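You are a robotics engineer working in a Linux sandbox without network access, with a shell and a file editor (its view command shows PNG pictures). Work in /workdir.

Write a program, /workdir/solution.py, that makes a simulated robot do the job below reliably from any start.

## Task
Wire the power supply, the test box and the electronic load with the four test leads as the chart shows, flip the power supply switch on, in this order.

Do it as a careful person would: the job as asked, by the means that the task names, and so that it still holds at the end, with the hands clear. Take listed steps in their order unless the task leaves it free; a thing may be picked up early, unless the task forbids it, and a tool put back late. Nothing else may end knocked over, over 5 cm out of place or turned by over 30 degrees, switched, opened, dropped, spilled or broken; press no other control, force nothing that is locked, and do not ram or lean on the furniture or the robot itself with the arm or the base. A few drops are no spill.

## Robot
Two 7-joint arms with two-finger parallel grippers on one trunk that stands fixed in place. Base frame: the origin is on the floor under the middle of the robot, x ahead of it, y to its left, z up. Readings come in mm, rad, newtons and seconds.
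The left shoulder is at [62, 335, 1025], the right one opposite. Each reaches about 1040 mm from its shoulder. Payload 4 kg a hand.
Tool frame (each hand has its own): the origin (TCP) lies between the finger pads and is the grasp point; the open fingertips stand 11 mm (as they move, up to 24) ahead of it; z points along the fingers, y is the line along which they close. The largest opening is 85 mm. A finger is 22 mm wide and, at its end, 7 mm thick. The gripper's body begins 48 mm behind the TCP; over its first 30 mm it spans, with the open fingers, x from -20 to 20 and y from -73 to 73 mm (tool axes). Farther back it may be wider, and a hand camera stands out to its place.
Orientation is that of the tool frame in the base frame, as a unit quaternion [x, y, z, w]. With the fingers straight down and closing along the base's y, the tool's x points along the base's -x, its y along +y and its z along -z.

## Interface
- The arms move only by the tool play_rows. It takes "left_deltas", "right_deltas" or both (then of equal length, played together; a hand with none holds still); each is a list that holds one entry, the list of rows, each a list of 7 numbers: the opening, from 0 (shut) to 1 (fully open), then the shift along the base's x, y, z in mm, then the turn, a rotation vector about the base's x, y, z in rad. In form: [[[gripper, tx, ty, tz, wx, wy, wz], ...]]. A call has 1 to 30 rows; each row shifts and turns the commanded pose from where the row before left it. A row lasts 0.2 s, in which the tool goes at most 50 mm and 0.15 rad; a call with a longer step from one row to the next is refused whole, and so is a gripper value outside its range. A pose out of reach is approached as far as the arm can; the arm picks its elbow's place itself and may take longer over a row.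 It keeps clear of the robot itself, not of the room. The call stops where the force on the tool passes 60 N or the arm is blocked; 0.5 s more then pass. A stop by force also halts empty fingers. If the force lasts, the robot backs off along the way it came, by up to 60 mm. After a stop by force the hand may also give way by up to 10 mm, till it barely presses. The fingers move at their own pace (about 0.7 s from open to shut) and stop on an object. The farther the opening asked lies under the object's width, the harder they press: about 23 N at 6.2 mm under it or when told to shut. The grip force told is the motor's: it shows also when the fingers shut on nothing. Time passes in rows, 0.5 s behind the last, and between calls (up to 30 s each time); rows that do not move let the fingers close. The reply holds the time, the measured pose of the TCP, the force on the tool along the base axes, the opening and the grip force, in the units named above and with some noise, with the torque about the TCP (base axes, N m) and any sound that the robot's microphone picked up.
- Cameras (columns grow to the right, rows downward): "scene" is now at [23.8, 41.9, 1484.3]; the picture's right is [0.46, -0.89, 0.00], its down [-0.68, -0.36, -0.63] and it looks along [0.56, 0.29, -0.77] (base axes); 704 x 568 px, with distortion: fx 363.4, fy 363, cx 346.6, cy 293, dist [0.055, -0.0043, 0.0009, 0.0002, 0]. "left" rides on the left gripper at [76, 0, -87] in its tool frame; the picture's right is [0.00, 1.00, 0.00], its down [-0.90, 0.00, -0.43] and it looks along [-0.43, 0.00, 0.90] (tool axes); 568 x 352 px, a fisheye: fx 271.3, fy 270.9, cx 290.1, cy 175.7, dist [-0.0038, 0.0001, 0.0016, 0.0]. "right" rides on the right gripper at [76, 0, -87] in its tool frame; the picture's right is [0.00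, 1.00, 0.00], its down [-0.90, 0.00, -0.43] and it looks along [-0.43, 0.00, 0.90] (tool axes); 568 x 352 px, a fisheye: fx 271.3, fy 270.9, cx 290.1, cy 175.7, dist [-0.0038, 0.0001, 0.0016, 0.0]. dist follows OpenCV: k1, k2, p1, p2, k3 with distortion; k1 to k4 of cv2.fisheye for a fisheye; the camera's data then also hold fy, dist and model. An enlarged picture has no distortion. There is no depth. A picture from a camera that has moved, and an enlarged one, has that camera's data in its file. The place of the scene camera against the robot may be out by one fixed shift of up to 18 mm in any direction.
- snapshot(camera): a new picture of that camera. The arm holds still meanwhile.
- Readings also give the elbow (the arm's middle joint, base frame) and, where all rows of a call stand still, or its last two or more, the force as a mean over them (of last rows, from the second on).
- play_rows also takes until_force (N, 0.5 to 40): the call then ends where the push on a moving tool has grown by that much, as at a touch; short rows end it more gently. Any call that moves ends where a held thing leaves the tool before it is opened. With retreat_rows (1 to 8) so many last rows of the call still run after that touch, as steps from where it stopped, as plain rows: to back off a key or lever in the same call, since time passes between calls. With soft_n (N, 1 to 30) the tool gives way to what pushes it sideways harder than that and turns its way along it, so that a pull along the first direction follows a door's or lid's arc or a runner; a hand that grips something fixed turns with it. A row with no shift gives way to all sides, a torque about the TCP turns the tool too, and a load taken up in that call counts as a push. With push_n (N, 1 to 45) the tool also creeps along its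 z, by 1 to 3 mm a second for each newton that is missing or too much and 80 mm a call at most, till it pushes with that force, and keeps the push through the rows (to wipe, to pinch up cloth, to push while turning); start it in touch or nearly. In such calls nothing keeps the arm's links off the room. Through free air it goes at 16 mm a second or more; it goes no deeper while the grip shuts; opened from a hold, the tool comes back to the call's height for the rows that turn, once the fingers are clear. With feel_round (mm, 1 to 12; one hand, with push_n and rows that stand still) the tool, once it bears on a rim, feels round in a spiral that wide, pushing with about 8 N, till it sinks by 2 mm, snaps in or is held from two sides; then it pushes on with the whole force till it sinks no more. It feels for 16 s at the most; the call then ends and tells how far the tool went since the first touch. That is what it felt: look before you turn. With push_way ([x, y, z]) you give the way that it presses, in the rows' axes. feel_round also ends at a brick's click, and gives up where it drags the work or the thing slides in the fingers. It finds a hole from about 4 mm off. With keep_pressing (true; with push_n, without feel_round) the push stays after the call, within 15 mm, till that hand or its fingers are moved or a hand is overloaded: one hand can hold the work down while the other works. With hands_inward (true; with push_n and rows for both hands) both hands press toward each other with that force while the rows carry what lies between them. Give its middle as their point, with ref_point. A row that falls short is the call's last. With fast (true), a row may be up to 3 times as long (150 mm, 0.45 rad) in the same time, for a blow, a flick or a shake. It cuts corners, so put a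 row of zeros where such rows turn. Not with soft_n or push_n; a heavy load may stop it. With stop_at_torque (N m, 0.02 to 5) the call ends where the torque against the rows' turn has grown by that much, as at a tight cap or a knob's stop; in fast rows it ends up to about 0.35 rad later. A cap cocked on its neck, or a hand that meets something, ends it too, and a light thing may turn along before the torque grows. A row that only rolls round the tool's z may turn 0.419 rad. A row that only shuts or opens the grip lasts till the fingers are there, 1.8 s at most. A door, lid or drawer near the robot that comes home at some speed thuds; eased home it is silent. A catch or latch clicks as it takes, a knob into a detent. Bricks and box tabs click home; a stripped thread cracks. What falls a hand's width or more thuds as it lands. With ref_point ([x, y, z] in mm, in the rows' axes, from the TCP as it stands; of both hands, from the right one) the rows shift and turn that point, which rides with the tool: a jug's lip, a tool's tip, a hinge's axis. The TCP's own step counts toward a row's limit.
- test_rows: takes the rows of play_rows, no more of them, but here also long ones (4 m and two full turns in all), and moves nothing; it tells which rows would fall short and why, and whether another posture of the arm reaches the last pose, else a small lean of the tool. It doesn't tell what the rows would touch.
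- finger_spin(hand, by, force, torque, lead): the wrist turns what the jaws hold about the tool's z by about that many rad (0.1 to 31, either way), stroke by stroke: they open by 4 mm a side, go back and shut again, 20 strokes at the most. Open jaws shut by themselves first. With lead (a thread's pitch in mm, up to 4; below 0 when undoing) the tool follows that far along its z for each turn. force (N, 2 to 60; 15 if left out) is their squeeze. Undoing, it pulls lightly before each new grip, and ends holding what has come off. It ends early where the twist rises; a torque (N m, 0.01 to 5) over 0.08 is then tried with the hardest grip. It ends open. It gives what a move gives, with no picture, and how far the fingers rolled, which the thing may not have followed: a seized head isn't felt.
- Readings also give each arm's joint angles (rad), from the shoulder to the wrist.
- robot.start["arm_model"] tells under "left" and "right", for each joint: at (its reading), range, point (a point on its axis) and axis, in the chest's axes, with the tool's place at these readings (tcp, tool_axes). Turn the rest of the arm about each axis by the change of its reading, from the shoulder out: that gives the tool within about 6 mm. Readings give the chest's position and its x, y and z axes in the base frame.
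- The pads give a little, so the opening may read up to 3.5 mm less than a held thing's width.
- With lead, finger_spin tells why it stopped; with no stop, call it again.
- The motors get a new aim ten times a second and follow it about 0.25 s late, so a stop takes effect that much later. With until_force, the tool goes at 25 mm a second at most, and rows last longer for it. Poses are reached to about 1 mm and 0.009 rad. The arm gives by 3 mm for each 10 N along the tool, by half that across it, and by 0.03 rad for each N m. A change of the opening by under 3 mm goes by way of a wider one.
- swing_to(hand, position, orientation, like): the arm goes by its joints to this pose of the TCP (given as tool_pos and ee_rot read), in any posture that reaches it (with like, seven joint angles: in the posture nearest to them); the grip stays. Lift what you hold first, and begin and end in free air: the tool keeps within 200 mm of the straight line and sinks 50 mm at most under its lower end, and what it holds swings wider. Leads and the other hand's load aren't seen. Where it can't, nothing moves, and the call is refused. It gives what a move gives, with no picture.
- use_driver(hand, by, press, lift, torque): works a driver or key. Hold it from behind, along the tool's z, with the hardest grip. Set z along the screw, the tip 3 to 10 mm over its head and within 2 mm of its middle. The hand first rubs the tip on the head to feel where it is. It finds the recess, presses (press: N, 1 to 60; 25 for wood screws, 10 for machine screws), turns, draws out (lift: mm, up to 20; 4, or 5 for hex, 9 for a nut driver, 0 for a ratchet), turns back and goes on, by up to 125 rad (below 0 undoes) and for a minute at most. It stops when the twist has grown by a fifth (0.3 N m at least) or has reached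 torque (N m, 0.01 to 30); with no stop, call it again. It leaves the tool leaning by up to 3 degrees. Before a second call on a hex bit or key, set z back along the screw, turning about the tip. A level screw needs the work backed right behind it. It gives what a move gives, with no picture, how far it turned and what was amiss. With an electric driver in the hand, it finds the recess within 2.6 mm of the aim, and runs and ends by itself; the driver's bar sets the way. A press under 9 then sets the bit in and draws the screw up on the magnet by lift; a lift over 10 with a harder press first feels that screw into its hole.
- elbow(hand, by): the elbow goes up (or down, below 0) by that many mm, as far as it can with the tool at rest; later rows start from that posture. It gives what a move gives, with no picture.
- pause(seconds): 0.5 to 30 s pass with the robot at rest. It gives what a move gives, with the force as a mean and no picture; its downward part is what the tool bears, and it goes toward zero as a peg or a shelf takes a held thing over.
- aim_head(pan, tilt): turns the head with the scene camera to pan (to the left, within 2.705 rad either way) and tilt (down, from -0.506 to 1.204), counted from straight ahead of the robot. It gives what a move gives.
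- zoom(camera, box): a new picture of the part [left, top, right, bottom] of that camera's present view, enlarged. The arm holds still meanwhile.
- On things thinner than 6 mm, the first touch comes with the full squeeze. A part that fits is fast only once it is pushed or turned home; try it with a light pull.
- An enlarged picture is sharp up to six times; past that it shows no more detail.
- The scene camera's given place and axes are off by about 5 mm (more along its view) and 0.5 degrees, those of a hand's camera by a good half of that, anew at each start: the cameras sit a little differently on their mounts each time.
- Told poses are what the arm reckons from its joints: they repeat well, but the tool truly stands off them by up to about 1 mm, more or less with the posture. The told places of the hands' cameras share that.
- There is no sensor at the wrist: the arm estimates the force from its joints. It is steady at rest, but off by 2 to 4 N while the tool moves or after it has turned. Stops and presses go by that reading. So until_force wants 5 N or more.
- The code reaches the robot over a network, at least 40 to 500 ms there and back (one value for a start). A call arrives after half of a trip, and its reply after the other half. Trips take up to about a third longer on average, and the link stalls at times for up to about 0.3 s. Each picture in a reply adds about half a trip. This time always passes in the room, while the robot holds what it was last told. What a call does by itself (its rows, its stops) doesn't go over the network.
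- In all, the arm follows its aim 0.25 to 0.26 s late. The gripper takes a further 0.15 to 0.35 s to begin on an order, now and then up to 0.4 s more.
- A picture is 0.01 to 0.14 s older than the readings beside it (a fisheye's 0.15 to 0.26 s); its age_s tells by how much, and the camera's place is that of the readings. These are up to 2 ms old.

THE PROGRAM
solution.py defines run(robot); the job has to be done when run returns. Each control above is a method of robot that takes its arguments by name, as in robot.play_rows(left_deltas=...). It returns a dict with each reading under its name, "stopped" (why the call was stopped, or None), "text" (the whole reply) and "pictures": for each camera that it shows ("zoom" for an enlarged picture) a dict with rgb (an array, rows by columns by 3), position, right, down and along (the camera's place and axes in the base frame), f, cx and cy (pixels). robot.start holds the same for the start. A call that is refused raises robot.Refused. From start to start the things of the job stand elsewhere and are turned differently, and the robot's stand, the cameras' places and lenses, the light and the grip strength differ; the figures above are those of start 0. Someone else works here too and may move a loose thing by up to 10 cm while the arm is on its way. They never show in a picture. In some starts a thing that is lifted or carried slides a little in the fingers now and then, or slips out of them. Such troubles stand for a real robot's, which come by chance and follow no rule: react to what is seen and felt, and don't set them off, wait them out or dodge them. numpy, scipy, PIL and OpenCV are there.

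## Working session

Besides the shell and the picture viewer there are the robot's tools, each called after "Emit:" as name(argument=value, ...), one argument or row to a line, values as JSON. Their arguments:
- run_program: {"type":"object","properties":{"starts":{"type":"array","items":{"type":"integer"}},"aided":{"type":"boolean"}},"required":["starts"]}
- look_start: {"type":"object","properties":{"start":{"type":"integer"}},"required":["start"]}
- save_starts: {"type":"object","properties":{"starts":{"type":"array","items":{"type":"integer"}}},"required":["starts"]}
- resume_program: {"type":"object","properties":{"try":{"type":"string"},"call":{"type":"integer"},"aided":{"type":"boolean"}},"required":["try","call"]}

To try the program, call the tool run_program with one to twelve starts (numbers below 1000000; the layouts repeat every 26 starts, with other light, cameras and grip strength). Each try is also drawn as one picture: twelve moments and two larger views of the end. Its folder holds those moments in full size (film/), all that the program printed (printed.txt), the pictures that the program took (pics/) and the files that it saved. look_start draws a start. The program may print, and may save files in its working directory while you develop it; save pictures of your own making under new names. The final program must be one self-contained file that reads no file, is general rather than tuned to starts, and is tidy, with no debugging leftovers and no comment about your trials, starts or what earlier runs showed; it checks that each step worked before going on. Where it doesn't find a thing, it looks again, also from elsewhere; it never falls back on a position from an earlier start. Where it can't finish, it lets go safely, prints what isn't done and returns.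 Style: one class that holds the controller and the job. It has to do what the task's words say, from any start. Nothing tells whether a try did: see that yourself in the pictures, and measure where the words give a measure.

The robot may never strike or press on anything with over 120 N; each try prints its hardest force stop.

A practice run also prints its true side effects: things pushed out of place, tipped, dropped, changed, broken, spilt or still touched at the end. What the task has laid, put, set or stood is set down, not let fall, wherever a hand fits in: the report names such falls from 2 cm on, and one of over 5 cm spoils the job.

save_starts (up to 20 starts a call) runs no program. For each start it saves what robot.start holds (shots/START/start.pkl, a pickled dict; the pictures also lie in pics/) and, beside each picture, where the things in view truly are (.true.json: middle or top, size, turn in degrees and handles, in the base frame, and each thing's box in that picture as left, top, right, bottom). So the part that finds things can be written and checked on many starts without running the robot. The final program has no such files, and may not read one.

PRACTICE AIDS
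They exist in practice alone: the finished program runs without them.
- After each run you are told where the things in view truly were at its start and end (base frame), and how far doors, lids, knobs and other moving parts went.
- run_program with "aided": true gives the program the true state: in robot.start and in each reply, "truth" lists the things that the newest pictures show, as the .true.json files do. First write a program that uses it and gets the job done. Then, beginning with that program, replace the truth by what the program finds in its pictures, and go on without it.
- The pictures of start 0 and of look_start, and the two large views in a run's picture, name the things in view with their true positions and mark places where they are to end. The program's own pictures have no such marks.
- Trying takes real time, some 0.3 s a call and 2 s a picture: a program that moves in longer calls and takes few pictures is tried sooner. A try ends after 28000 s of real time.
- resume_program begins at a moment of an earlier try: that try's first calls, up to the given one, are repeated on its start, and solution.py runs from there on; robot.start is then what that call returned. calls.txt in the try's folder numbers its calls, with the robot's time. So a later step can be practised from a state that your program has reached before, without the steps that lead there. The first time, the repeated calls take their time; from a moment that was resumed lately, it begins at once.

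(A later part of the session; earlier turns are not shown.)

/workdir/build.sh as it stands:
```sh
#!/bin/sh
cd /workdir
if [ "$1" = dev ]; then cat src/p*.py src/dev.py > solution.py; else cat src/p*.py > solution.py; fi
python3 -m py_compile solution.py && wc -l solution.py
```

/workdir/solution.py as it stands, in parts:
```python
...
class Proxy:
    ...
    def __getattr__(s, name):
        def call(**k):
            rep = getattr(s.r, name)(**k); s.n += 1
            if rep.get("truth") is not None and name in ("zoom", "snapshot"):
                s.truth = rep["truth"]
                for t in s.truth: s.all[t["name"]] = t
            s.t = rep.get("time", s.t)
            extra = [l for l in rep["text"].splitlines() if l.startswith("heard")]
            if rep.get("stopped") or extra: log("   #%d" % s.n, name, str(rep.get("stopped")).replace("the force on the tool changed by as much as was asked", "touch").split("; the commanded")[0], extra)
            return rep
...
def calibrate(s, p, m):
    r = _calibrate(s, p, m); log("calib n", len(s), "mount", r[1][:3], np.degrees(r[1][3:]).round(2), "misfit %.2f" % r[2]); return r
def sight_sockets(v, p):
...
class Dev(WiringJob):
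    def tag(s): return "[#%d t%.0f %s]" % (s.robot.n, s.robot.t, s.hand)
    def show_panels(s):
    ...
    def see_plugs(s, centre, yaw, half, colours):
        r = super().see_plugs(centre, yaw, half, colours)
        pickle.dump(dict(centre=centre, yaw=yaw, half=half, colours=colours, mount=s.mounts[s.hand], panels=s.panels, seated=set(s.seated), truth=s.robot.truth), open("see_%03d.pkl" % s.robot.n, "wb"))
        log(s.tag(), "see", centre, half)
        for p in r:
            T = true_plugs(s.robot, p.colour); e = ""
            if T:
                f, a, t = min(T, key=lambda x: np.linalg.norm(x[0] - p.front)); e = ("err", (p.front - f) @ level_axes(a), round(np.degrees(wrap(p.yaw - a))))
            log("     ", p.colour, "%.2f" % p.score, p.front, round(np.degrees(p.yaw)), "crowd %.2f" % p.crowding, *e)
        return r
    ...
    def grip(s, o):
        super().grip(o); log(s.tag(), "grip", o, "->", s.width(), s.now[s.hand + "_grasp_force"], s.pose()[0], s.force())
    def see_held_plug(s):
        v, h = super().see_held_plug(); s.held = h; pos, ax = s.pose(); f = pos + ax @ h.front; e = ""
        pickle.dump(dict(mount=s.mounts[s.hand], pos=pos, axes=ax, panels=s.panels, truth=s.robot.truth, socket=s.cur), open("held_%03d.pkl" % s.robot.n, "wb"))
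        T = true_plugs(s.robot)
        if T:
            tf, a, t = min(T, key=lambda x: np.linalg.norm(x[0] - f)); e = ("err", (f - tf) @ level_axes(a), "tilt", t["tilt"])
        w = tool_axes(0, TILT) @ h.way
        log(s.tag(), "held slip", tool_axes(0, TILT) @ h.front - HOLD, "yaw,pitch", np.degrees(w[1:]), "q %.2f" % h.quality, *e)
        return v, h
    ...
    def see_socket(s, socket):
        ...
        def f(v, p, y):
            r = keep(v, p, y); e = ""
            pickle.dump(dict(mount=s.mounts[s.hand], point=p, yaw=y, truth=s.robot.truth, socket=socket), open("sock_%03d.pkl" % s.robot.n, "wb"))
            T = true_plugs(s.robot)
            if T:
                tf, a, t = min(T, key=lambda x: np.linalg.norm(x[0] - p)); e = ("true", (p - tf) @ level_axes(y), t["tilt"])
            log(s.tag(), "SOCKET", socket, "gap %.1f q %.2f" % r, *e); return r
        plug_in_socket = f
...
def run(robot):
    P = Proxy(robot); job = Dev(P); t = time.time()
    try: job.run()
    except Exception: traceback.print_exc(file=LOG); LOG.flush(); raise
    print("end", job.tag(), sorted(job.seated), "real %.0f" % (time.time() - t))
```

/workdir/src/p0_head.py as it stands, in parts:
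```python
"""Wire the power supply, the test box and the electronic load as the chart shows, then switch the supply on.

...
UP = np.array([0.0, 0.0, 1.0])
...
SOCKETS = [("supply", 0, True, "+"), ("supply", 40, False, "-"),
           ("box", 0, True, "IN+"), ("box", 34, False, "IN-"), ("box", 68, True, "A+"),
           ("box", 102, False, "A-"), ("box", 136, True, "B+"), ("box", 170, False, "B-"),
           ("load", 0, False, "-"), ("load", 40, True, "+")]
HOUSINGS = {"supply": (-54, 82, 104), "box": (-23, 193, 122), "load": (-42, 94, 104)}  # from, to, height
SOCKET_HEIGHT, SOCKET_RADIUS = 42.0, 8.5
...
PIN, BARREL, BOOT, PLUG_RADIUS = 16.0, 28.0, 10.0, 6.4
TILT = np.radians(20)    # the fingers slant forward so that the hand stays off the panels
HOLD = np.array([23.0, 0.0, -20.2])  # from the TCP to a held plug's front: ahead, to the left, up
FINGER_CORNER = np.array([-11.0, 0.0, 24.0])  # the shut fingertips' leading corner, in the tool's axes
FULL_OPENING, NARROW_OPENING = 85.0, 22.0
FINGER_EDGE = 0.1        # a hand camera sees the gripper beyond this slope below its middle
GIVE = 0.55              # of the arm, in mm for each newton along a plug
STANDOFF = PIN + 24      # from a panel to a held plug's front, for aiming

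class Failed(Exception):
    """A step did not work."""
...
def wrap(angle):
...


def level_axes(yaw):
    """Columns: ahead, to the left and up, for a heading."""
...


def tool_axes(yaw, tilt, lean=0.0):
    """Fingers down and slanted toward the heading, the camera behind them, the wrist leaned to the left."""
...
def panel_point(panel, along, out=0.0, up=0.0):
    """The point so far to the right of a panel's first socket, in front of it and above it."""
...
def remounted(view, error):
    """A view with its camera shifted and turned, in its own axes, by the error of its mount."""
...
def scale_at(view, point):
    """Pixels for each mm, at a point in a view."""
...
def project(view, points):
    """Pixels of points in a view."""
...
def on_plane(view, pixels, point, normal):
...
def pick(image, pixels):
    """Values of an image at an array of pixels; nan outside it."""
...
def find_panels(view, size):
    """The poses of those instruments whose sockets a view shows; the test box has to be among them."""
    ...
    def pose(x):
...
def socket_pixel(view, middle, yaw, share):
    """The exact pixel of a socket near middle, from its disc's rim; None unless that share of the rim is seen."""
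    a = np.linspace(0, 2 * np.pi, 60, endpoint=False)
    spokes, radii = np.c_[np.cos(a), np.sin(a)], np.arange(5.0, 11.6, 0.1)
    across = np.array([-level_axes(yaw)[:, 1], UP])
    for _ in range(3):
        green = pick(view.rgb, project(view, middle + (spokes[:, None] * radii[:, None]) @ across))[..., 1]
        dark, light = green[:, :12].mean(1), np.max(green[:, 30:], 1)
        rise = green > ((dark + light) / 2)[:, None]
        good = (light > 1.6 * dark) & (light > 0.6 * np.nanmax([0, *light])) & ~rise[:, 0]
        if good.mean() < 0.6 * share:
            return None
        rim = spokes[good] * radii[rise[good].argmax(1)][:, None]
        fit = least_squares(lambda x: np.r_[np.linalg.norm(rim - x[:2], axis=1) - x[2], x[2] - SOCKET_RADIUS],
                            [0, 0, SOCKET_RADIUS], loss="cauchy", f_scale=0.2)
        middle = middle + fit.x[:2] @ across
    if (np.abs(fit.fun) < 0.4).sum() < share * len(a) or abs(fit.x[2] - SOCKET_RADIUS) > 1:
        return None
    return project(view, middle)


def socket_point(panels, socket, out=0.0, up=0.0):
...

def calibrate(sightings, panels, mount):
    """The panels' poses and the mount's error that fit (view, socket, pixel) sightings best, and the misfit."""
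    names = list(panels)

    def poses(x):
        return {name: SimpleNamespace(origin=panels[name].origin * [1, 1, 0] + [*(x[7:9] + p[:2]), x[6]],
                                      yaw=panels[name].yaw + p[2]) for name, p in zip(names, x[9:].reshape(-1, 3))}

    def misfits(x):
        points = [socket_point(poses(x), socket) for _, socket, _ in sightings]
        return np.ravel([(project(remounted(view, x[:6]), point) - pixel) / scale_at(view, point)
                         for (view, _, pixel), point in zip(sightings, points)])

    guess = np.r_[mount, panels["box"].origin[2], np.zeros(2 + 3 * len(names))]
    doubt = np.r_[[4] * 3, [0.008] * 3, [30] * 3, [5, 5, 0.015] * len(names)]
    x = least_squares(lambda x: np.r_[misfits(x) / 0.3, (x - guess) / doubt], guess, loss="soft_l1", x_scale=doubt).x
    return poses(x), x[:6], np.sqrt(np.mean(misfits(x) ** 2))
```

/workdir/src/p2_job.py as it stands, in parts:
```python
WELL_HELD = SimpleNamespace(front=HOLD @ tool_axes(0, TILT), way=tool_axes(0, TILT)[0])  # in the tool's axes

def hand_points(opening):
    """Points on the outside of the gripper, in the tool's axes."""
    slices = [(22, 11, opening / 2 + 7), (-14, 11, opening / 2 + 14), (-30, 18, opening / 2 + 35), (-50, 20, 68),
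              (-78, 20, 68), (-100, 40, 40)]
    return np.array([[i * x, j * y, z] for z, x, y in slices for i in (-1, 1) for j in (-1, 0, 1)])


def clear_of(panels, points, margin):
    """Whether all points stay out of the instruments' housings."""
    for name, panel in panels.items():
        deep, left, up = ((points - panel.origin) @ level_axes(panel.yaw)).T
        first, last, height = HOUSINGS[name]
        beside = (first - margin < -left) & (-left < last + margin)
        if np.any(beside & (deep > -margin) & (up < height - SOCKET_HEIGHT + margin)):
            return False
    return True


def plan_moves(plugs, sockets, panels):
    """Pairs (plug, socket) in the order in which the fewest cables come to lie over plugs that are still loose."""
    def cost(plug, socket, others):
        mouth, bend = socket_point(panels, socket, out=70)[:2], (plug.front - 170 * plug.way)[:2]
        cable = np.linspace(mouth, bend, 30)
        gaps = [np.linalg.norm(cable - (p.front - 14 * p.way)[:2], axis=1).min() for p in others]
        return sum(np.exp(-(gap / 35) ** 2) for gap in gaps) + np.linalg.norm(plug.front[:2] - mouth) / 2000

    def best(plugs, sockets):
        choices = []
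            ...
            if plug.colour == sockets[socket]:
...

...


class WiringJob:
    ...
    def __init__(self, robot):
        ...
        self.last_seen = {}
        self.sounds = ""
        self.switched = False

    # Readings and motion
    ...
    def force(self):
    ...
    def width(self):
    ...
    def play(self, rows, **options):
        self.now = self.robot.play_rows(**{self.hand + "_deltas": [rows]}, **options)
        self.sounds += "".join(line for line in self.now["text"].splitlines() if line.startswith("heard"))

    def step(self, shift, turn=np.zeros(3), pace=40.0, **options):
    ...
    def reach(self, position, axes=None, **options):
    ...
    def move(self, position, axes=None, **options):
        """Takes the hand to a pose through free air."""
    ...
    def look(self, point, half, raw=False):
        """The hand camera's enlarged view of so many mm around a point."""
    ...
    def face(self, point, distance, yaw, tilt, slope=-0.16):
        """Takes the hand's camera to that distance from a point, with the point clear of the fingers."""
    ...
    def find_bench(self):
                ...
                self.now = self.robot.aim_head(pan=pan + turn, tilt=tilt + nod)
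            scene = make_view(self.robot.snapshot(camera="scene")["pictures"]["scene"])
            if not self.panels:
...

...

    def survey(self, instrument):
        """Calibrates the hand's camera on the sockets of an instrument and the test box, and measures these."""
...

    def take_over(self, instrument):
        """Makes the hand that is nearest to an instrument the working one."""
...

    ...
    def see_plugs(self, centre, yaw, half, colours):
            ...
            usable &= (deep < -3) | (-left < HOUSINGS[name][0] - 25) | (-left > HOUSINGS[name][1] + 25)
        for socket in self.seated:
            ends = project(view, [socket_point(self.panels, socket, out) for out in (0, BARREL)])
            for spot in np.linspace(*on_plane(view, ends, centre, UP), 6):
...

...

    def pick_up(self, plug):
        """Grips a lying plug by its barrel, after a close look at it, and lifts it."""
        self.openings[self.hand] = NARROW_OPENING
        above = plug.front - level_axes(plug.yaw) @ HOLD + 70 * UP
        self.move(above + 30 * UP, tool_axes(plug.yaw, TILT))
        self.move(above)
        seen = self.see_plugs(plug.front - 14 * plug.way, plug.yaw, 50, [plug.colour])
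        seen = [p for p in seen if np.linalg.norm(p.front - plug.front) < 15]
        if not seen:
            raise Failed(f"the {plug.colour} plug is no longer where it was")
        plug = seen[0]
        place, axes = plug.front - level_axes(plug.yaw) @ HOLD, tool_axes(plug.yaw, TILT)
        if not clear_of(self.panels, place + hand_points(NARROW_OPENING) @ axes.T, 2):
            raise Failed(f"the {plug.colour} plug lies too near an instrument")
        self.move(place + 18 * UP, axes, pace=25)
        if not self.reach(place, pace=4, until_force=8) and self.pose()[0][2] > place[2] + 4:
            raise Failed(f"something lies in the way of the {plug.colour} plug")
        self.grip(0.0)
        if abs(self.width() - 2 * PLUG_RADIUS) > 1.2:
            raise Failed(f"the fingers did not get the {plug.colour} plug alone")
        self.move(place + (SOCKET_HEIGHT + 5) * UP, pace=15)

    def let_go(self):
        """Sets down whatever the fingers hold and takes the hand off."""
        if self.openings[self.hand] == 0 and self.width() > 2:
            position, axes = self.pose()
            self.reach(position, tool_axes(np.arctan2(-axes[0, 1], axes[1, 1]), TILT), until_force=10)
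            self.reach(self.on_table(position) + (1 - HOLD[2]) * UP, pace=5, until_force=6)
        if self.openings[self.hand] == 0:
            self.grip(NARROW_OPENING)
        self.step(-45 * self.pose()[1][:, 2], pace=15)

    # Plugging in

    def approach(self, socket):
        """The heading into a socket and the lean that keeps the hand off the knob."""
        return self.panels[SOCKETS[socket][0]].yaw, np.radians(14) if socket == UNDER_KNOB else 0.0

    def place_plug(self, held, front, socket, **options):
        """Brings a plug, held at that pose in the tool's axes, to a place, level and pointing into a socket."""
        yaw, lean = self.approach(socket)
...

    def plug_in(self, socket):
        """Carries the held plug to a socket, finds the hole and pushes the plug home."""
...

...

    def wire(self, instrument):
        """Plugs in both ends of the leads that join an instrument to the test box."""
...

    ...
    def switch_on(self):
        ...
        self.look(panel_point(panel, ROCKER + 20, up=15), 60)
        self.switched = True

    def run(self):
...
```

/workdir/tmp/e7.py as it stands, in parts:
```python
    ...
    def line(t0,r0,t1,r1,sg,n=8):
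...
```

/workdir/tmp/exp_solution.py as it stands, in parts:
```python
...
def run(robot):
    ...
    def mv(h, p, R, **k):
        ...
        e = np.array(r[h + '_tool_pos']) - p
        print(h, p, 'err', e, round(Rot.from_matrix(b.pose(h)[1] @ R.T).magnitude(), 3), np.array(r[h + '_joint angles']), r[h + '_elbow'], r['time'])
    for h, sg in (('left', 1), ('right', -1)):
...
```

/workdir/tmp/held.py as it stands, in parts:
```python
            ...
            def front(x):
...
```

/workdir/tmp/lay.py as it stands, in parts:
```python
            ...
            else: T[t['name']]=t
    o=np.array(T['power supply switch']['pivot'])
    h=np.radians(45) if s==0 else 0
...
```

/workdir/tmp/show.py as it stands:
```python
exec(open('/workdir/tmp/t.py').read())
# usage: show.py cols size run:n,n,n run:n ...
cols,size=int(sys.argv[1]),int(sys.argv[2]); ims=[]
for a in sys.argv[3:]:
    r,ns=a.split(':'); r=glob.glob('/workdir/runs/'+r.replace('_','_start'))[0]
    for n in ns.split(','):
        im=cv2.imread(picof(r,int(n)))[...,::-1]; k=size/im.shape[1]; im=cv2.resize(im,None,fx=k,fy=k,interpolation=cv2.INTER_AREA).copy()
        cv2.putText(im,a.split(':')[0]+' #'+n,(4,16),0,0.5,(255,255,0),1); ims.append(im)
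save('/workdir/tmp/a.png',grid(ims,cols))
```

```bash
cd /workdir && cp -r src tmp/src_v1 && python3 - <<'E'
import re
def sub(f, a, b):
    s = open(f).read(); assert s.count(a) == 1, (f, a[:60], s.count(a)); open(f, 'w').write(s.replace(a, b))
def between(f, a, b, new):
    s = open(f).read(); i = s.index(a); j = s.index(b, i); open(f, 'w').write(s[:i] + new + s[j:])
p0, p2 = 'src/p0_head.py', 'src/p2_job.py'
sub(p0, '''FULL_OPENING, NARROW''', '''FINGER_DROP = 26.0       # from the TCP down to the slanted fingers' lowest corner
FULL_OPENING, NARROW''')
sub(p0, '''        green = pick(view.rgb, project(view, middle + (spokes[:, None] * radii[:, None]) @ across))[..., 1]
        dark, light = green[:, :12].mean(1), np.max(green[:, 30:], 1)
        rise = green > ((dark + light) / 2)[:, None]''', '''        pale = pick(view.rgb, project(view, middle + (spokes[:, None] * radii[:, None]) @ across))[..., 1:].min(-1)
        dark, light = pale[:, :12].mean(1), np.max(pale[:, 30:], 1)
        rise = pale > ((dark + light) / 2)[:, None]''')
between(p0, 'def calibrate(', '    names = list(panels)', '''def calibrate(sightings, panels, height, height_doubt):
    """The panels' poses and the mount's error that fit (view, socket, pixel) sightings best, and the misfit."""
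''')
sub(p0, '''    guess = np.r_[mount, panels["box"].origin[2], np.zeros(2 + 3 * len(names))]
    doubt = np.r_[[4] * 3, [0.008] * 3, [30] * 3, [5, 5, 0.015] * len(names)]''', '''    guess = np.r_[np.zeros(6), height, np.zeros(2 + 3 * len(names))]
    doubt = np.r_[[4] * 3, [0.008] * 3, height_doubt, [30] * 2, [5, 5, 0.015] * len(names)]''')

between(p2, 'def hand_points(', 'def plan_moves(', '''def hand_points(opening):
    """Points that fill the gripper, in the tool's axes."""
    depths, thick = [-100, -78, -50, -30, -14, 23], [40, 20, 20, 18, 11, 11]
    wide = [40, 68, 68, opening / 2 + 35, opening / 2 + 14, opening / 2 + 7]
    return np.array([[i * np.interp(z, depths, thick), j * np.interp(z, depths, wide), z]
                     for z in np.linspace(-100, 23, 25) for i in (-1, 0, 1) for j in np.linspace(-1, 1, 9)])


def clear_of(panels, seated, points, margin):
    """Whether all points stay out of the instruments' housings, and out of and from under the seated plugs."""
    blocks = [(name, first, last, 0, height - SOCKET_HEIGHT) for name, (first, last, height) in HOUSINGS.items()]
    blocks += [(SOCKETS[s][0], SOCKETS[s][1] - PLUG_RADIUS, SOCKETS[s][1] + PLUG_RADIUS, BARREL + BOOT, PLUG_RADIUS)
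               for s in seated]
    for name, first, last, out, top in blocks:
        deep, left, up = ((points - panels[name].origin) @ level_axes(panels[name].yaw)).T
        if np.any((first - margin < -left) & (-left < last + margin) & (deep > -out - margin) & (up < top + margin)):
            return False
    return True


''')
sub(p2, '''        self.switched = False
''', '''        self.put_back = None
''')
between(p2, '    def survey(self', '    def take_over', '''    def find_box(self):
        """Corrects the head's rough measure of the instruments with the hand's camera."""
        middle = panel_point(self.panels["box"], 85)
        for distance, tilt in ((290, TILT), (250, 1.5 * TILT), (330, 1.5 * TILT)):
            self.face(middle, distance, self.heading, tilt)
            view = self.look(middle, 150)
            found = find_panels(view, 2 * SOCKET_RADIUS * scale_at(view, middle))
            if found:
                offset = found["box"].origin - self.panels["box"].origin
                self.panels = {name: SimpleNamespace(origin=panel.origin + offset, yaw=panel.yaw)
                               for name, panel in self.panels.items()}
                return
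        raise Failed("the hand's camera does not find the test box")

    def feel_height(self, instrument):
        """The height of the sockets, from a light touch on an instrument's lid."""
        panel, lid = self.panels[instrument], HOUSINGS[instrument][2] - SOCKET_HEIGHT
        self.openings[self.hand] = NARROW_OPENING
        self.rise(lid + FINGER_DROP + 30)
        self.move(panel_point(panel, 20, out=-25, up=lid + FINGER_DROP + 30), tool_axes(panel.yaw, TILT))
        self.step(-16 * UP, pace=10)
        if self.step(-28 * UP, pace=2, until_force=6):
            raise Failed(f"the lid of the {instrument} is not where it was seen")
        height = self.pose()[0][2] - FINGER_DROP - lid
        self.step(30 * UP)
        return height

    def survey(self, instrument):
        """Calibrates the hand's camera on the sockets of an instrument and the test box, and measures these."""
        if not self.surveys:
            self.find_box()
        near = [socket_point(self.panels, s) for s, socket in enumerate(SOCKETS) if socket[0] == instrument]
        middle = (np.mean(near, 0) + panel_point(self.panels["box"], 85)) / 2
        sightings = []
        for number, (yaw, tilt) in enumerate(np.radians([(0, 8), (35, 22), (0, 33), (-35, 22), (-15, 15), (15, 28)])):
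            self.face(middle, 245, self.heading + yaw, tilt)
            view = self.look(middle, 135, raw=True)
            pixels = sight_sockets(remounted(view, self.mounts[self.hand]), self.panels)
            sightings += [(view, socket, pixel) for socket, pixel in pixels.items()]
            counts = [sum(SOCKETS[s][0] == name for _, s, _ in sightings) for name in (instrument, "box")]
            if number >= 3 and min(counts) >= 4:
                break
        if min(counts) >= 2:
            self.panels = calibrate(sightings, self.panels, middle[2], 30)[0]
            panels, mount, misfit = calibrate(sightings, self.panels, self.feel_height(instrument), 0.1)
            if misfit < 0.8:
                self.panels = self.surveys[self.hand] = panels
                self.mounts[self.hand] = mount
                return
        raise Failed(f"the sockets of the {instrument} and the test box cannot be measured")

''')
sub(p2, '''        for socket in self.seated:
            ends = project''', '''            if name != "box":
                usable &= (-left > HOUSINGS[name][0] - WORK_MARGIN if name == "supply" else
                           -left < HOUSINGS[name][1] + WORK_MARGIN)
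        for socket in self.seated:
            ends = project''')
sub(p0, '''STANDOFF = ''', '''WORK_MARGIN = 100.0      # the leads are looked for up to so far beside the instruments
STANDOFF = ''')
between(p2, '    def pick_up(', '    # Plugging in', '''    def pick_up(self, plug):
        """Grips a lying plug by its barrel, after a close look at it, and lifts it."""
        self.openings[self.hand] = NARROW_OPENING
        above = plug.front - level_axes(plug.yaw) @ HOLD + 85 * UP
        self.move(above + 30 * UP, tool_axes(plug.yaw, TILT))
        self.move(above)
        seen = self.see_plugs(plug.front - 14 * plug.way, plug.yaw, 50, [plug.colour])
        seen = [p for p in seen if np.linalg.norm(p.front - plug.front) < 10]
        if not seen:
            raise Failed(f"the {plug.colour} plug is no longer where it was")
        plug = seen[0]
        place, axes = plug.front - level_axes(plug.yaw) @ HOLD, tool_axes(plug.yaw, TILT)
        if not clear_of(self.panels, self.seated, place + hand_points(NARROW_OPENING) @ axes.T, 1):
            raise Failed(f"the {plug.colour} plug lies too near an instrument")
        self.move(place + 60 * UP, axes)
        if not self.reach(place + 18 * UP, pace=5, until_force=8) or \\
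                not self.reach(place, pace=4, until_force=8) and self.pose()[0][2] > place[2] + 3:
            raise Failed(f"something lies in the way of the {plug.colour} plug")
        self.put_back = place, axes
        self.grip(0.0)
        if abs(self.width() - 2 * PLUG_RADIUS) > 1.2:
            raise Failed(f"the fingers did not get the {plug.colour} plug alone")
        self.move(place + (SOCKET_HEIGHT + 5) * UP, pace=15)

    def release(self):
        """Opens the fingers a little and draws them off what they held."""
        self.put_back = None
        self.grip(NARROW_OPENING - 1)
        self.step(-50 * self.pose()[1][:, 2], pace=15)

    def let_go(self):
        """Sets down whatever the fingers hold where it was taken from, and takes the hand off."""
        if self.put_back and self.width() > 2:
            place, axes = self.put_back
            position = self.pose()[0]
            if position[2] > place[2] + 10:
                ahead = level_axes(self.heading)[:, 0]
                self.step(ahead * min(0.0, (place - position) @ ahead), pace=5, until_force=15)
                self.reach(place + (SOCKET_HEIGHT + 5) * UP, axes, pace=25)
                self.reach(place + UP, pace=5, until_force=6)
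        self.release()

''')
between(p2, '    def plug_in(self', '    def wire(self', '''    def track(self, view, socket, share):
        """Shifts an instrument's place to where a view shows the rim of its socket; returns the socket's pixel."""
        panel, expected = self.panels[SOCKETS[socket][0]], socket_point(self.panels, socket)
        pixel = socket_pixel(view, expected, panel.yaw, share)
        if pixel is not None:
            panel.origin = panel.origin + on_plane(view, pixel, expected, UP) - expected
        return pixel

    def plug_in(self, socket):
        """Carries the held plug to a socket, finds the hole, pushes the plug home and lets go of it."""
        yaw = self.approach(socket)[0]
        ahead, left, _ = level_axes(yaw).T
        target, plane = socket_point(self.panels, socket), UP
        position, axes = self.pose()
        offset = position + axes @ WELL_HELD.front - target
        if abs(offset @ left) > 12:
            self.move(position - ahead * max(0.0, offset @ ahead + 85), pace=25)
            self.place_plug(WELL_HELD, target - 85 * ahead + 12 * UP, socket, pace=25)
        for sideways, upward in ((0, 0), (0, 0), (0, 1.5), (0, -1.5), (1.5, 0), (-1.5, 0)):
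            self.place_plug(WELL_HELD, target - STANDOFF * ahead, socket, pace=15)
            view, held = self.see_held_plug()
            slip, pitch = (tool_axes(0, TILT) @ held.front - HOLD)[0], (tool_axes(0, TILT) @ held.way)[2]
            if held.quality < 0.6 or not -6 < slip < 12 or not -0.33 < pitch < 0.2:
                raise Failed("the plug sits badly in the fingers")
            pixel = socket_pixel(view, target, yaw, 0.25)
            if pixel is not None:
                target = on_plane(view, pixel, target, plane)
            self.place_plug(held, target - (PIN + 4) * ahead + sideways * left + upward * UP, socket, pace=10)
            self.snapped = False
            self.step(ahead * 19, pace=2, until_force=7)
            gap = self.gap(target, held.front, ahead)
            if gap > PIN - 5:
                target, plane = target - (gap - PIN) * ahead, ahead
            elif self.push_home(target, held, ahead):
                return self.release()
            self.step(ahead * (self.gap(target, held.front, ahead) - PIN - 12), pace=8)
        raise Failed("the plug does not find its socket")

    def gap(self, target, point, ahead):
        """How far a point that rides with the tool is in front of a target."""
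        position, axes = self.pose()
        return (target - position - axes @ point) @ ahead

    def push_home(self, target, held, ahead):
        """Pushes a plug till it snaps in and bottoms, too lightly to shift the instrument; tells whether it is in."""
        rest = self.force() @ ahead
        for push in [4.0] + [2.0] * 8:
            self.step(push * ahead)
            pressure = rest - self.force() @ ahead
            if pressure > (8.5 if self.snapped else 14.5) or self.gap(target, FINGER_CORNER, ahead) < 1:
                break
        self.step(-GIVE * max(pressure, 0.0) * ahead)
        return self.snapped or pressure > 5 and self.gap(target, held.front, ahead) < 3.5

    def see_socket(self, socket):
        """How far the plug in a socket stands out; None if there is no plug."""
        yaw = self.approach(socket)[0]
        for turn in (0.0, 0.25, -0.25):
            self.face(socket_point(self.panels, socket, out=20), 190, yaw + turn, TILT, slope=-0.06)
            view = self.look(socket_point(self.panels, socket, out=20), 36)
            self.track(view, socket, 0.3)
            gap, quality = plug_in_socket(view, socket_point(self.panels, socket), yaw)
            if quality > 0.5:
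                return gap
            if self.track(view, socket, 0.8) is not None:
                break
        return None

    def confirm(self, socket):
        """Notes whether a socket has its plug; one that stands out is gripped again and pushed home."""
        yaw, lean = self.approach(socket)
        ahead, axes = level_axes(yaw)[:, 0], tool_axes(yaw, TILT, lean)
        self.seated.discard(socket)
        for _ in range(3):
            gap = self.see_socket(socket)
            if gap is None:
                return
            if gap < 2.8:
                return self.seated.add(socket)
            target = socket_point(self.panels, socket)
            place = target - (gap + 2) * ahead - axes @ WELL_HELD.front
            self.openings[self.hand] = NARROW_OPENING - 1
            self.move(place - 45 * axes[:, 2], axes)
            if self.reach(place, pace=5, until_force=8):
                self.grip(0.0)
                self.snapped = False
                self.push_home(target, WELL_HELD, ahead)
            self.release()
        raise Failed("a plug is stuck half way in its socket")

''')
sub(p2, '''        self.sounds += "".join(line for line in self.now["text"].splitlines() if line.startswith("heard"))
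''', '''        sounds = "".join(line for line in self.now["text"].splitlines() if line.startswith("heard"))
        self.snapped |= "snap" in sounds
        self.popped |= "pop" in sounds
''')
sub(p2, '''        self.sounds = ""
''', '''        self.snapped = self.popped = False
''')
sub(p2, '''        self.switched = True
''', '')
E
cat > src/dev.py <<'E'


# ---- practice only ----
import pickle, time, traceback
np.set_printoptions(precision=1, suppress=True, linewidth=200)
MODE = "full"
HALF = ()
LOG = open("log.txt", "w")
def log(*a):
    print(*a, file=LOG, flush=True)
class Proxy:
    def __init__(s, robot):
        s.r = robot; s.start = robot.start; s.Refused = robot.Refused; s.n = 0; s.truth = robot.start.get("truth", []); s.t = 0; s.all = {}; s.hist = [(0, s.truth)]
    def __getattr__(s, name):
        def call(**k):
            rep = getattr(s.r, name)(**k); s.n += 1
            if rep.get("truth") is not None and name in ("zoom", "snapshot"):
                s.truth = rep["truth"]; s.hist.append((s.n, s.truth))
                for t in s.truth:
                    o = s.all.get(t["name"])
                    if o and "plug" not in t["name"] and "lead" not in t["name"] and np.linalg.norm(np.subtract(o["centre"], t["centre"])) > 1.5: log("   !!MOVED #%d" % s.n, t["name"], o["centre"], t["centre"])
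                    s.all[t["name"]] = t
            s.t = rep.get("time", s.t)
            extra = [l for l in rep["text"].splitlines() if l.startswith("heard")]
            why = str(rep.get("stopped")).replace("the force on the tool changed by as much as was asked", "touch").split("; the commanded")[0]
            if rep.get("stopped") or extra: log("   #%d" % s.n, why if rep.get("stopped") else "", *extra)
            return rep
        return call
def true_plugs(P, colour=None):
    out = []
    for t in P.truth:
        if t["name"].endswith(" plug") and (colour is None or t["name"].startswith(colour)):
            a = np.radians(t["yaw"] + 90); out.append((np.array(t["centre"]) + 11 * np.array([np.cos(a), np.sin(a), 0]), a, t))
    return out
_calibrate, _sight, _spix = calibrate, sight_sockets, socket_pixel
def calibrate(s, p, h, d):
    r = _calibrate(s, p, h, d); log("calib n", len(s), "z %.1f" % r[0]["box"].origin[2], "mount", r[1][:3], np.degrees(r[1][3:]).round(2), "misfit %.2f" % r[2]); return r
def sight_sockets(v, p):
    r = _sight(v, p); log("  sighted", list(r)); return r
class Dev(WiringJob):
    def tag(s): return "[#%d t%.0f %s]" % (s.robot.n, s.robot.t, s.hand[0])
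    def show_panels(s):
        for n, name, first, deep in (("supply", "power supply", 14, 70), ("box", "test box", 85, 75), ("load", "electronic load", 26, 70)):
            t = s.robot.all.get(name); p = s.panels[n]; e = ""
            if t:
                a = np.radians(t["yaw"] + 90); o = np.array([*t["centre"][:2], 782]) + level_axes(a) @ [-deep, first, 0]
                e = ("err", (p.origin - o) @ level_axes(a), round(np.degrees(wrap(p.yaw - a)), 1))
            log("   ", n, p.origin, round(np.degrees(p.yaw), 1), *e)
    def find_bench(s):
        super().find_bench(); log(s.tag(), "bench", s.wiring); s.show_panels()
    def find_box(s):
        super().find_box(); log(s.tag(), "box"); s.show_panels()
    def flip_wrist(s):
        super().flip_wrist(); log(s.tag(), "flipped", np.array(s.now[s.hand + "_joint angles"]))
    def survey(s, i):
        super().survey(i); log(s.tag(), "survey", i); s.show_panels()
    def see_plugs(s, centre, yaw, half, colours):
        r = super().see_plugs(centre, yaw, half, colours)
        pickle.dump(dict(centre=centre, yaw=yaw, half=half, colours=colours, mount=s.mounts[s.hand], panels=s.panels, seated=set(s.seated), truth=s.robot.truth), open("see_%03d.pkl" % s.robot.n, "wb"))
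        log(s.tag(), "see", centre, half)
        for p in r:
            T = true_plugs(s.robot, p.colour); e = ""
            if T:
                f, a, t = min(T, key=lambda x: np.linalg.norm(x[0] - p.front)); e = ("err", (p.front - f) @ level_axes(a), round(np.degrees(wrap(p.yaw - a))), "tilt", t["tilt"])
            log("     ", p.colour, "%.2f" % p.score, p.front[:2], round(np.degrees(p.yaw)), "crowd %.2f" % p.crowding, *e)
        return r
    def pick_up(s, plug, *a, **k):
        log(s.tag(), "PICK", plug.colour, plug.front[:2]); return super().pick_up(plug, *a, **k)
    def grip(s, o):
        super().grip(o); log(s.tag(), "grip", o, "->", s.width(), s.now[s.hand + "_grasp_force"], s.pose()[0], s.force())
    def see_held_plug(s):
        v, h = super().see_held_plug(); s.held = h; pos, ax = s.pose(); f = pos + ax @ h.front; e = ""
        pickle.dump(dict(mount=s.mounts[s.hand], pos=pos, axes=ax, panels=s.panels, truth=s.robot.truth, socket=s.cur), open("held_%03d.pkl" % s.robot.n, "wb"))
        T = true_plugs(s.robot)
        if T:
            tf, a, t = min(T, key=lambda x: np.linalg.norm(x[0] - f)); e = ("err", (f - tf) @ level_axes(a), "tilt", t["tilt"])
        w = tool_axes(0, TILT) @ h.way
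        log(s.tag(), "held slip", tool_axes(0, TILT) @ h.front - HOLD, "yaw,pitch", np.degrees(w[1:]), "q %.2f" % h.quality, *e)
        return v, h
    cur = None
    def plug_in(s, socket):
        global socket_pixel
        def sp(v, m, y, sh):
            r = _spix(v, m, y, sh); log("      socket", None if r is None else (on_plane(v, r, m, level_axes(y)[:, 0]) - m) @ level_axes(y)); return r
        s.cur = socket; log(s.tag(), "PLUG_IN", socket); socket_pixel = sp
        try: super().plug_in(socket)
        finally: socket_pixel = _spix
    def push_home(s, target, held, ahead):
        s.watch = (target, held, ahead); s.seq = ["%.1f/%.0f" % (s.gap(target, held.front, ahead), -s.force() @ ahead)]; r = None
        try:
            if s.cur in HALF and s.cur not in s.forced:
                s.forced = s.forced + (s.cur,); r = True
            else: r = super().push_home(target, held, ahead)
            return r
        finally: s.watch = None; log(s.tag(), "push", r, *s.seq)
    forced = ()
    def track(s, view, socket, share):
        o = socket_point(s.panels, socket); r = super().track(view, socket, share); log("      track", share, None if r is None else socket_point(s.panels, socket) - o); return r
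    def see_socket(s, socket):
        global plug_in_socket
        keep = plug_in_socket
        def f(v, p, y):
            r = keep(v, p, y); e = ""
            pickle.dump(dict(mount=s.mounts[s.hand], point=p, yaw=y, truth=s.robot.truth, socket=socket), open("sock_%03d.pkl" % s.robot.n, "wb"))
            T = true_plugs(s.robot)
            if T:
                tf, a, t = min(T, key=lambda x: np.linalg.norm(x[0] - p)); e = ("true", (p - tf) @ level_axes(y), t["tilt"])
            log(s.tag(), "SOCKET", socket, "gap %.1f q %.2f" % r, *e); return r
        plug_in_socket = f
        try: return super().see_socket(socket)
        finally: plug_in_socket = keep
    watch = None
    def step(s, *a, **k):
        r = super().step(*a, **k)
        if s.watch:
            target, held, ahead = s.watch; s.seq.append("%.1f/%.0f%s" % (s.gap(target, held.front, ahead), -s.force() @ ahead, "*" * s.snapped))
        elif "until_force" in k and not r: log("      guarded", s.pose()[0], s.force())
        return r
    def wire(s, instrument):
        if MODE == "switch":
            if instrument == "supply": s.take_over(instrument); s.survey(instrument)
        else: super().wire(instrument)
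    def switch_on(s):
        log(s.tag(), "SWITCH")
        try: super().switch_on()
        finally: log(s.tag(), "switch", s.robot.all.get("power supply switch", {}).get("now"))
_print = print
def print(*a, **k):
    _print(*a, **k)
    if "file" not in k: _print(*a, file=LOG, flush=True)
def run(robot):
    P = Proxy(robot); job = Dev(P); t = time.time()
    try: job.run()
    except Exception: traceback.print_exc(file=LOG); LOG.flush(); raise
    finally: pickle.dump(P.hist, open("hist.pkl", "wb"))
    print("end", job.tag(), sorted(job.seated), "real %.0f" % (time.time() - t))
E
sed -i 's/^MODE = .*/MODE = "switch"/' src/dev.py && ./build.sh dev
```

```text
1135 solution.py
```

Emit:
run_program(
  starts=[7,8,13],
  aided=true,
)

```text
start 7: the program ran to its end; ended at 63 s after 33 calls; force stops 0; side effects: none; picture: runs/013_start7/film.png
truly, at the start (base frame, mm): black test lead middle [412.0, 267.0, 743.0]; black plug middle [517.0, 286.0, 746.0], turned -97.0 degrees; black plug middle [515.0, 223.0, 746.0], turned -97.0 degrees; red test lead middle [422.0, 131.0, 743.0]; red plug middle [527.0, 171.0, 746.0], turned -85.0 degrees; red plug middle [525.0, 108.0, 746.0], turned -85.0 degrees; blue test lead middle [474.0, 28.0, 743.0]; blue plug middle [581.0, 35.0, 746.0], turned -104.0 degrees; blue plug middle [570.0, -26.0, 746.0], turned -104.0 degrees; yellow test lead middle [454.0, -170.0, 743.0]; yellow plug middle [523.0, -83.0, 746.0], turned -54.0 degrees; yellow plug middle [554.0, -136.0, 746.0], turned -54.0 degrees; power supply switch middle [648.0, 324.0, 782.0], turned to -12.0 degrees (shut -12.0, open 12.0); new tip middle [485.0, 455.0, 783.0], turned -90.0 degrees; burnt tip middle [565.0, 455.0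, 783.0], turned -90.0 degrees; tip stand middle [525.0, 455.0, 751.0], turned 0.0 degrees
truly, at the end (base frame, mm): black test lead middle [412.0, 267.0, 743.0]; black plug middle [517.0, 286.0, 746.0], turned -97.0 degrees; black plug middle [515.0, 223.0, 746.0], turned -97.0 degrees; red test lead middle [422.0, 131.0, 743.0]; red plug middle [527.0, 171.0, 746.0], turned -85.0 degrees; red plug middle [525.0, 108.0, 746.0], turned -85.0 degrees; blue test lead middle [474.0, 28.0, 743.0]; blue plug middle [581.0, 35.0, 746.0], turned -104.0 degrees; blue plug middle [570.0, -26.0, 746.0], turned -104.0 degrees; yellow test lead middle [454.0, -170.0, 743.0]; yellow plug middle [523.0, -83.0, 746.0], turned -54.0 degrees; yellow plug middle [554.0, -136.0, 746.0], turned -54.0 degrees; power supply switch middle [648.0, 324.0, 782.0], turned to 12.0 degrees (shut -12.0, open 12.0); new tip middle [485.0, 455.0, 783.0], turned -90.0 degrees; screw terminal middle [490.0, -475.0, 757.0], turned 90.0 degrees; burnt tip middle [565.0, 455.0, 783.0], turned -90.0 degrees
truly, parts that move: power supply switch turns from -12 (shut) to 12 (open) degrees: -12 at the start, -12 to 12 on the way, 12 at the end
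end [#33 t63 l] [] real 114

start 8: the program ran to its end; ended at 55 s after 33 calls; force stops 0; side effects: none; picture: runs/013_start8/film.png
truly, at the start (base frame, mm): black test lead middle [541.0, 105.0, 743.0]; black plug middle [624.0, 171.0, 746.0], turned -69.0 degrees; black plug middle [652.0, 115.0, 746.0], turned -69.0 degrees; red test lead middle [503.0, -4.0, 743.0]; red plug middle [590.0, 67.0, 746.0], turned -66.0 degrees; red plug middle [607.0, 7.0, 746.0], turned -66.0 degrees; blue test lead middle [462.0, -89.0, 743.0]; blue plug middle [565.0, -60.0, 746.0], turned -91.0 degrees; blue plug middle [567.0, -122.0, 746.0], turned -91.0 degrees; yellow test lead middle [505.0, -304.0, 743.0]; yellow plug middle [569.0, -212.0, 746.0], turned -51.0 degrees; yellow plug middle [603.0, -264.0, 746.0], turned -51.0 degrees; power supply switch middle [711.0, 225.0, 782.0], turned to -12.0 degrees (shut -12.0, open 12.0); new tip middle [535.0, 355.0, 783.0], turned -90.0 degrees; burnt tip middle [615.0, 355.0, 783.0], turned -90.0 degrees; tip stand middle [575.0, 355.0, 751.0], turned 0.0 degrees
truly, at the end (base frame, mm): black test lead middle [541.0, 105.0, 743.0]; black plug middle [624.0, 171.0, 746.0], turned -69.0 degrees; black plug middle [652.0, 115.0, 746.0], turned -69.0 degrees; red test lead middle [503.0, -4.0, 743.0]; red plug middle [590.0, 67.0, 746.0], turned -66.0 degrees; red plug middle [607.0, 7.0, 746.0], turned -66.0 degrees; blue test lead middle [462.0, -89.0, 743.0]; blue plug middle [565.0, -60.0, 746.0], turned -91.0 degrees; blue plug middle [567.0, -122.0, 746.0], turned -91.0 degrees; yellow test lead middle [505.0, -304.0, 743.0]; yellow plug middle [569.0, -212.0, 746.0], turned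 -51.0 degrees; yellow plug middle [603.0, -264.0, 746.0], turned -51.0 degrees; power supply switch middle [711.0, 224.0, 782.0], turned to 12.0 degrees (shut -12.0, open 12.0); new tip middle [535.0, 355.0, 783.0], turned -90.0 degrees; sleeve nut middle [490.0, 450.0, 747.0], turned -90.0 degrees; tip sleeve middle [490.0, 520.0, 760.0], turned -90.0 degrees
truly, parts that move: power supply switch turns from -12 (shut) to 12 (open) degrees: -12 at the start, -12 to 12 on the way, 12 at the end
end [#33 t55 l] [] real 101

start 13: the program ran to its end; ended at 54 s after 33 calls; force stops 0; side effects: none; picture: runs/013_start13/film.png
truly, at the start (base frame, mm): black test lead middle [495.0, 231.0, 743.0]; black plug middle [593.0, 273.0, 746.0], turned -84.0 degrees; black plug middle [605.0, 212.0, 746.0], turned -84.0 degrees; red test lead middle [519.0, 124.0, 743.0]; red plug middle [625.0, 161.0, 746.0], turned -86.0 degrees; red plug middle [621.0, 99.0, 746.0], turned -86.0 degrees; blue test lead middle [506.0, -51.0, 743.0]; blue plug middle [582.0, 25.0, 746.0], turned -62.0 degrees; blue plug middle [614.0, -29.0, 746.0], turned -62.0 degrees; yellow test lead middle [434.0, -95.0, 744.0]; yellow plug middle [542.0, -119.0, 747.0], turned -113.0 degrees; yellow plug middle [511.0, -170.0, 746.0], turned -121.0 degrees; power supply switch middle [693.0, 278.0, 782.0], turned to -12.0 degrees (shut -12.0, open 12.0); new tip middle [535.0, 405.0, 783.0], turned -90.0 degrees; burnt tip middle [615.0, 405.0, 783.0], turned -90.0 degrees; tip stand middle [575.0, 405.0, 751.0], turned 0.0 degrees
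truly, at the end (base frame, mm): black test lead middle [495.0, 231.0, 743.0]; black plug middle [593.0, 273.0, 746.0], turned -84.0 degrees; black plug middle [605.0, 212.0, 746.0], turned -84.0 degrees; red test lead middle [519.0, 124.0, 743.0]; red plug middle [625.0, 161.0, 746.0], turned -86.0 degrees; red plug middle [621.0, 99.0, 746.0], turned -86.0 degrees; blue test lead middle [506.0, -51.0, 743.0]; blue plug middle [582.0, 25.0, 746.0], turned -62.0 degrees; blue plug middle [614.0, -29.0, 746.0], turned -62.0 degrees; yellow test lead middle [434.0, -95.0, 744.0]; yellow plug middle [542.0, -119.0, 747.0], turned -113.0 degrees; yellow plug middle [511.0, -170.0, 746.0], turned -121.0 degrees; power supply switch middle [693.0, 277.0, 782.0], turned to 12.0 degrees (shut -12.0, open 12.0); new tip middle [535.0, 405.0, 783.0], turned -90.0 degrees; sleeve nut middle [490.0, 500.0, 747.0], turned -90.0 degrees; tip sleeve middle [490.0, 570.0, 760.0], turned -90.0 degrees
truly, parts that move: power supply switch turns from -12 (shut) to 12 (open) degrees: -12 at the start, -12 to 12 on the way, 12 at the end
end [#33 t54 l] [] real 101
```

```bash
cd /workdir && cat runs/013_start7/log.txt | cut -c1-160; for s in 8 13; do grep -v sighted runs/013_start$s/log.txt | tail -n 16| cut -c1-160; done; tail -12 runs/013_start7/calls.txt; python3 tmp/show.py 3 400 013_7:27,32 013_8:27,32 013_13:27,32
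```

```text
[#6 t6 r] bench {'red': [0, 2], 'black': [1, 3], 'yellow': [6, 9], 'blue': [7, 8]}
    supply [636.  282.2 798. ] 1.7
    box [615.  152.9 798. ] -0.0
    load [ 615.  -103.3  798. ] 0.3
[#8 t22 l] flipped [-2.   0.6 -1.9  2.  -2.6 -1.  -0.1]
[#10 t26 l] box
    supply [652.5 291.2 780.4] 1.7
    box [631.4 161.9 780.4] -0.0 err [ 1.4  1.9 -1.6] -0.0
    load [631.5 -94.3 780.4] 0.3 err [ 1.5  1.7 -1.6] 0.3
  sighted [0, 1, 2, 3, 4, 5]
  sighted [0, 1, 2, 3, 4, 5]
  sighted [0, 1, 2, 3, 4, 5, 6]
  sighted [0, 1, 2, 3, 4]
calib n 24 z 781.7 mount [ 2.4 -0.6 -1.7] [-0.1 -0.2 -0.1] misfit 0.11
   #21 stopped in row 10 (left hand): touch
      guarded [677.  273.3 870.6] [-1.  -0.5  0.5]
calib n 24 z 782.6 mount [ 2.4  0.1 -2.2] [-0.1 -0.2 -0.1] misfit 0.13
[#22 t45 l] survey supply
    supply [651.1 292.5 782.6] 1.5 err [-0.3  2.9  0.6] -0.5
    box [629.4 162.8 782.6] -0.2 err [-0.6  2.8  0.6] -0.2
    load [629.8 -93.2 782.6] 0.3 err [-0.2  2.8  0.6] 0.3
[#22 t45 l] SWITCH
[#24 t49 l] grip 0.0 -> 0.0 18.3 [622.1 326.4 886.4] [-1.3  0.1 -0.7]
   #27 stopped in row 13 (left hand): touch heard: click
      guarded [625.5 317.7 799.8] [-1.8  0.1 -0.1]
[#31 t59 l] switch 12.0
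end [#33 t63 l] [] real 114
    supply [711.4 187.8 776.8] -4.1 err [ 0.4 -2.1 -5.2] -0.1
    box [680.   57.6 776.8] -0.0 err [ 0.  -2.4 -5.2] -0.0
    load [ 697.7 -193.3  776.8] -3.2 err [ 0.4 -1.9 -5.2] -0.2
calib n 21 z 781.7 mount [ 2.5  4.7 -3.1] [ 0.2 -0.   0.1] misfit 0.14
   #21 stopped in row 11 (left hand): touch
      guarded [734.7 169.4 870.4] [-0.8  2.9  1. ]
calib n 21 z 782.4 mount [ 2.4  5.3 -3.5] [0.2 0.  0.1] misfit 0.16
[#22 t38 l] survey supply
    supply [711.  190.1 782.4] -3.9 err [-0.2  0.3  0.4] 0.1
    box [679.9  60.2 782.4] -0.0 err [-0.1  0.2  0.4] -0.0
    load [ 697.5 -190.8  782.4] -3.2 err [-0.   0.6  0.4] -0.2
[#22 t38 l] SWITCH
[#24 t42 l] grip 0.0 -> 0.0 21.5 [685.  225.7 886.8] [ 0.5  2.5 -1.7]
   #27  heard: click
[#31 t51 l] switch 12.0
end [#33 t55 l] [] real 101
    supply [687.2 242.3 787.1] -4.7 err [-4.9 -0.9  5.1] -0.7
    box [674.5 109.  787.1] -0.3 err [-5.5 -1.   5.1] -0.3
    load [ 690.3 -147.4  787.1] -3.6 err [-7.1 -0.4  5.1] -0.6
calib n 25 z 781.5 mount [0.1 0.5 7.4] [-0.1  0.2  0.2] misfit 0.20
   #21 stopped in row 9 (left hand): touch
      guarded [715.  220.4 870.6] [-0.7  2.1  2.2]
calib n 25 z 782.6 mount [-0.4  1.3  6.7] [-0.1  0.3  0.1] misfit 0.23
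[#22 t38 l] survey supply
    supply [692.  242.7 782.6] -4.3 err [-0.1 -0.2  0.6] -0.3
    box [680.3 109.4 782.6] 0.2 err [ 0.3 -0.6  0.6] 0.2
    load [ 695.5 -147.   782.6] -3.6 err [-1.9  0.2  0.6] -0.6
[#22 t38 l] SWITCH
[#24 t41 l] grip 0.0 -> 0.0 33.2 [665.9 278.4 886.4] [1.2 2.6 1.2]
   #27  heard: click
[#31 t50 l] switch 12.0
end [#33 t54 l] [] real 101
22 44.8 s play_rows
23 46.6 s play_rows
24 48.8 s play_rows
25 49.0 s zoom
26 51.0 s play_rows
27 54.5 s play_rows
28 56.1 s play_rows
29 57.5 s play_rows
30 58.8 s play_rows
31 59.1 s zoom
32 60.4 s play_rows
33 62.8 s play_rowsTraceback (most recent call last):
  File "/workdir/tmp/show.py", line 7, in <module>
    im=cv2.imread(picof(r,int(n)))[...,::-1]; k=size/im.shape[1]; im=cv2.resize(im,None,fx=k,fy=k,interpolation=cv2.INTER_AREA).copy()
                  ~~~~~^^^^^^^^^^
  File "<string>", line 23, in picof
ValueError: 27 is not in list
```

```bash
cd /workdir && python3 tmp/show.py 3 420 013_7:25 013_8:25 013_13:25 013_7:31 013_8:31 013_13:31
```

```text
(no output)
```

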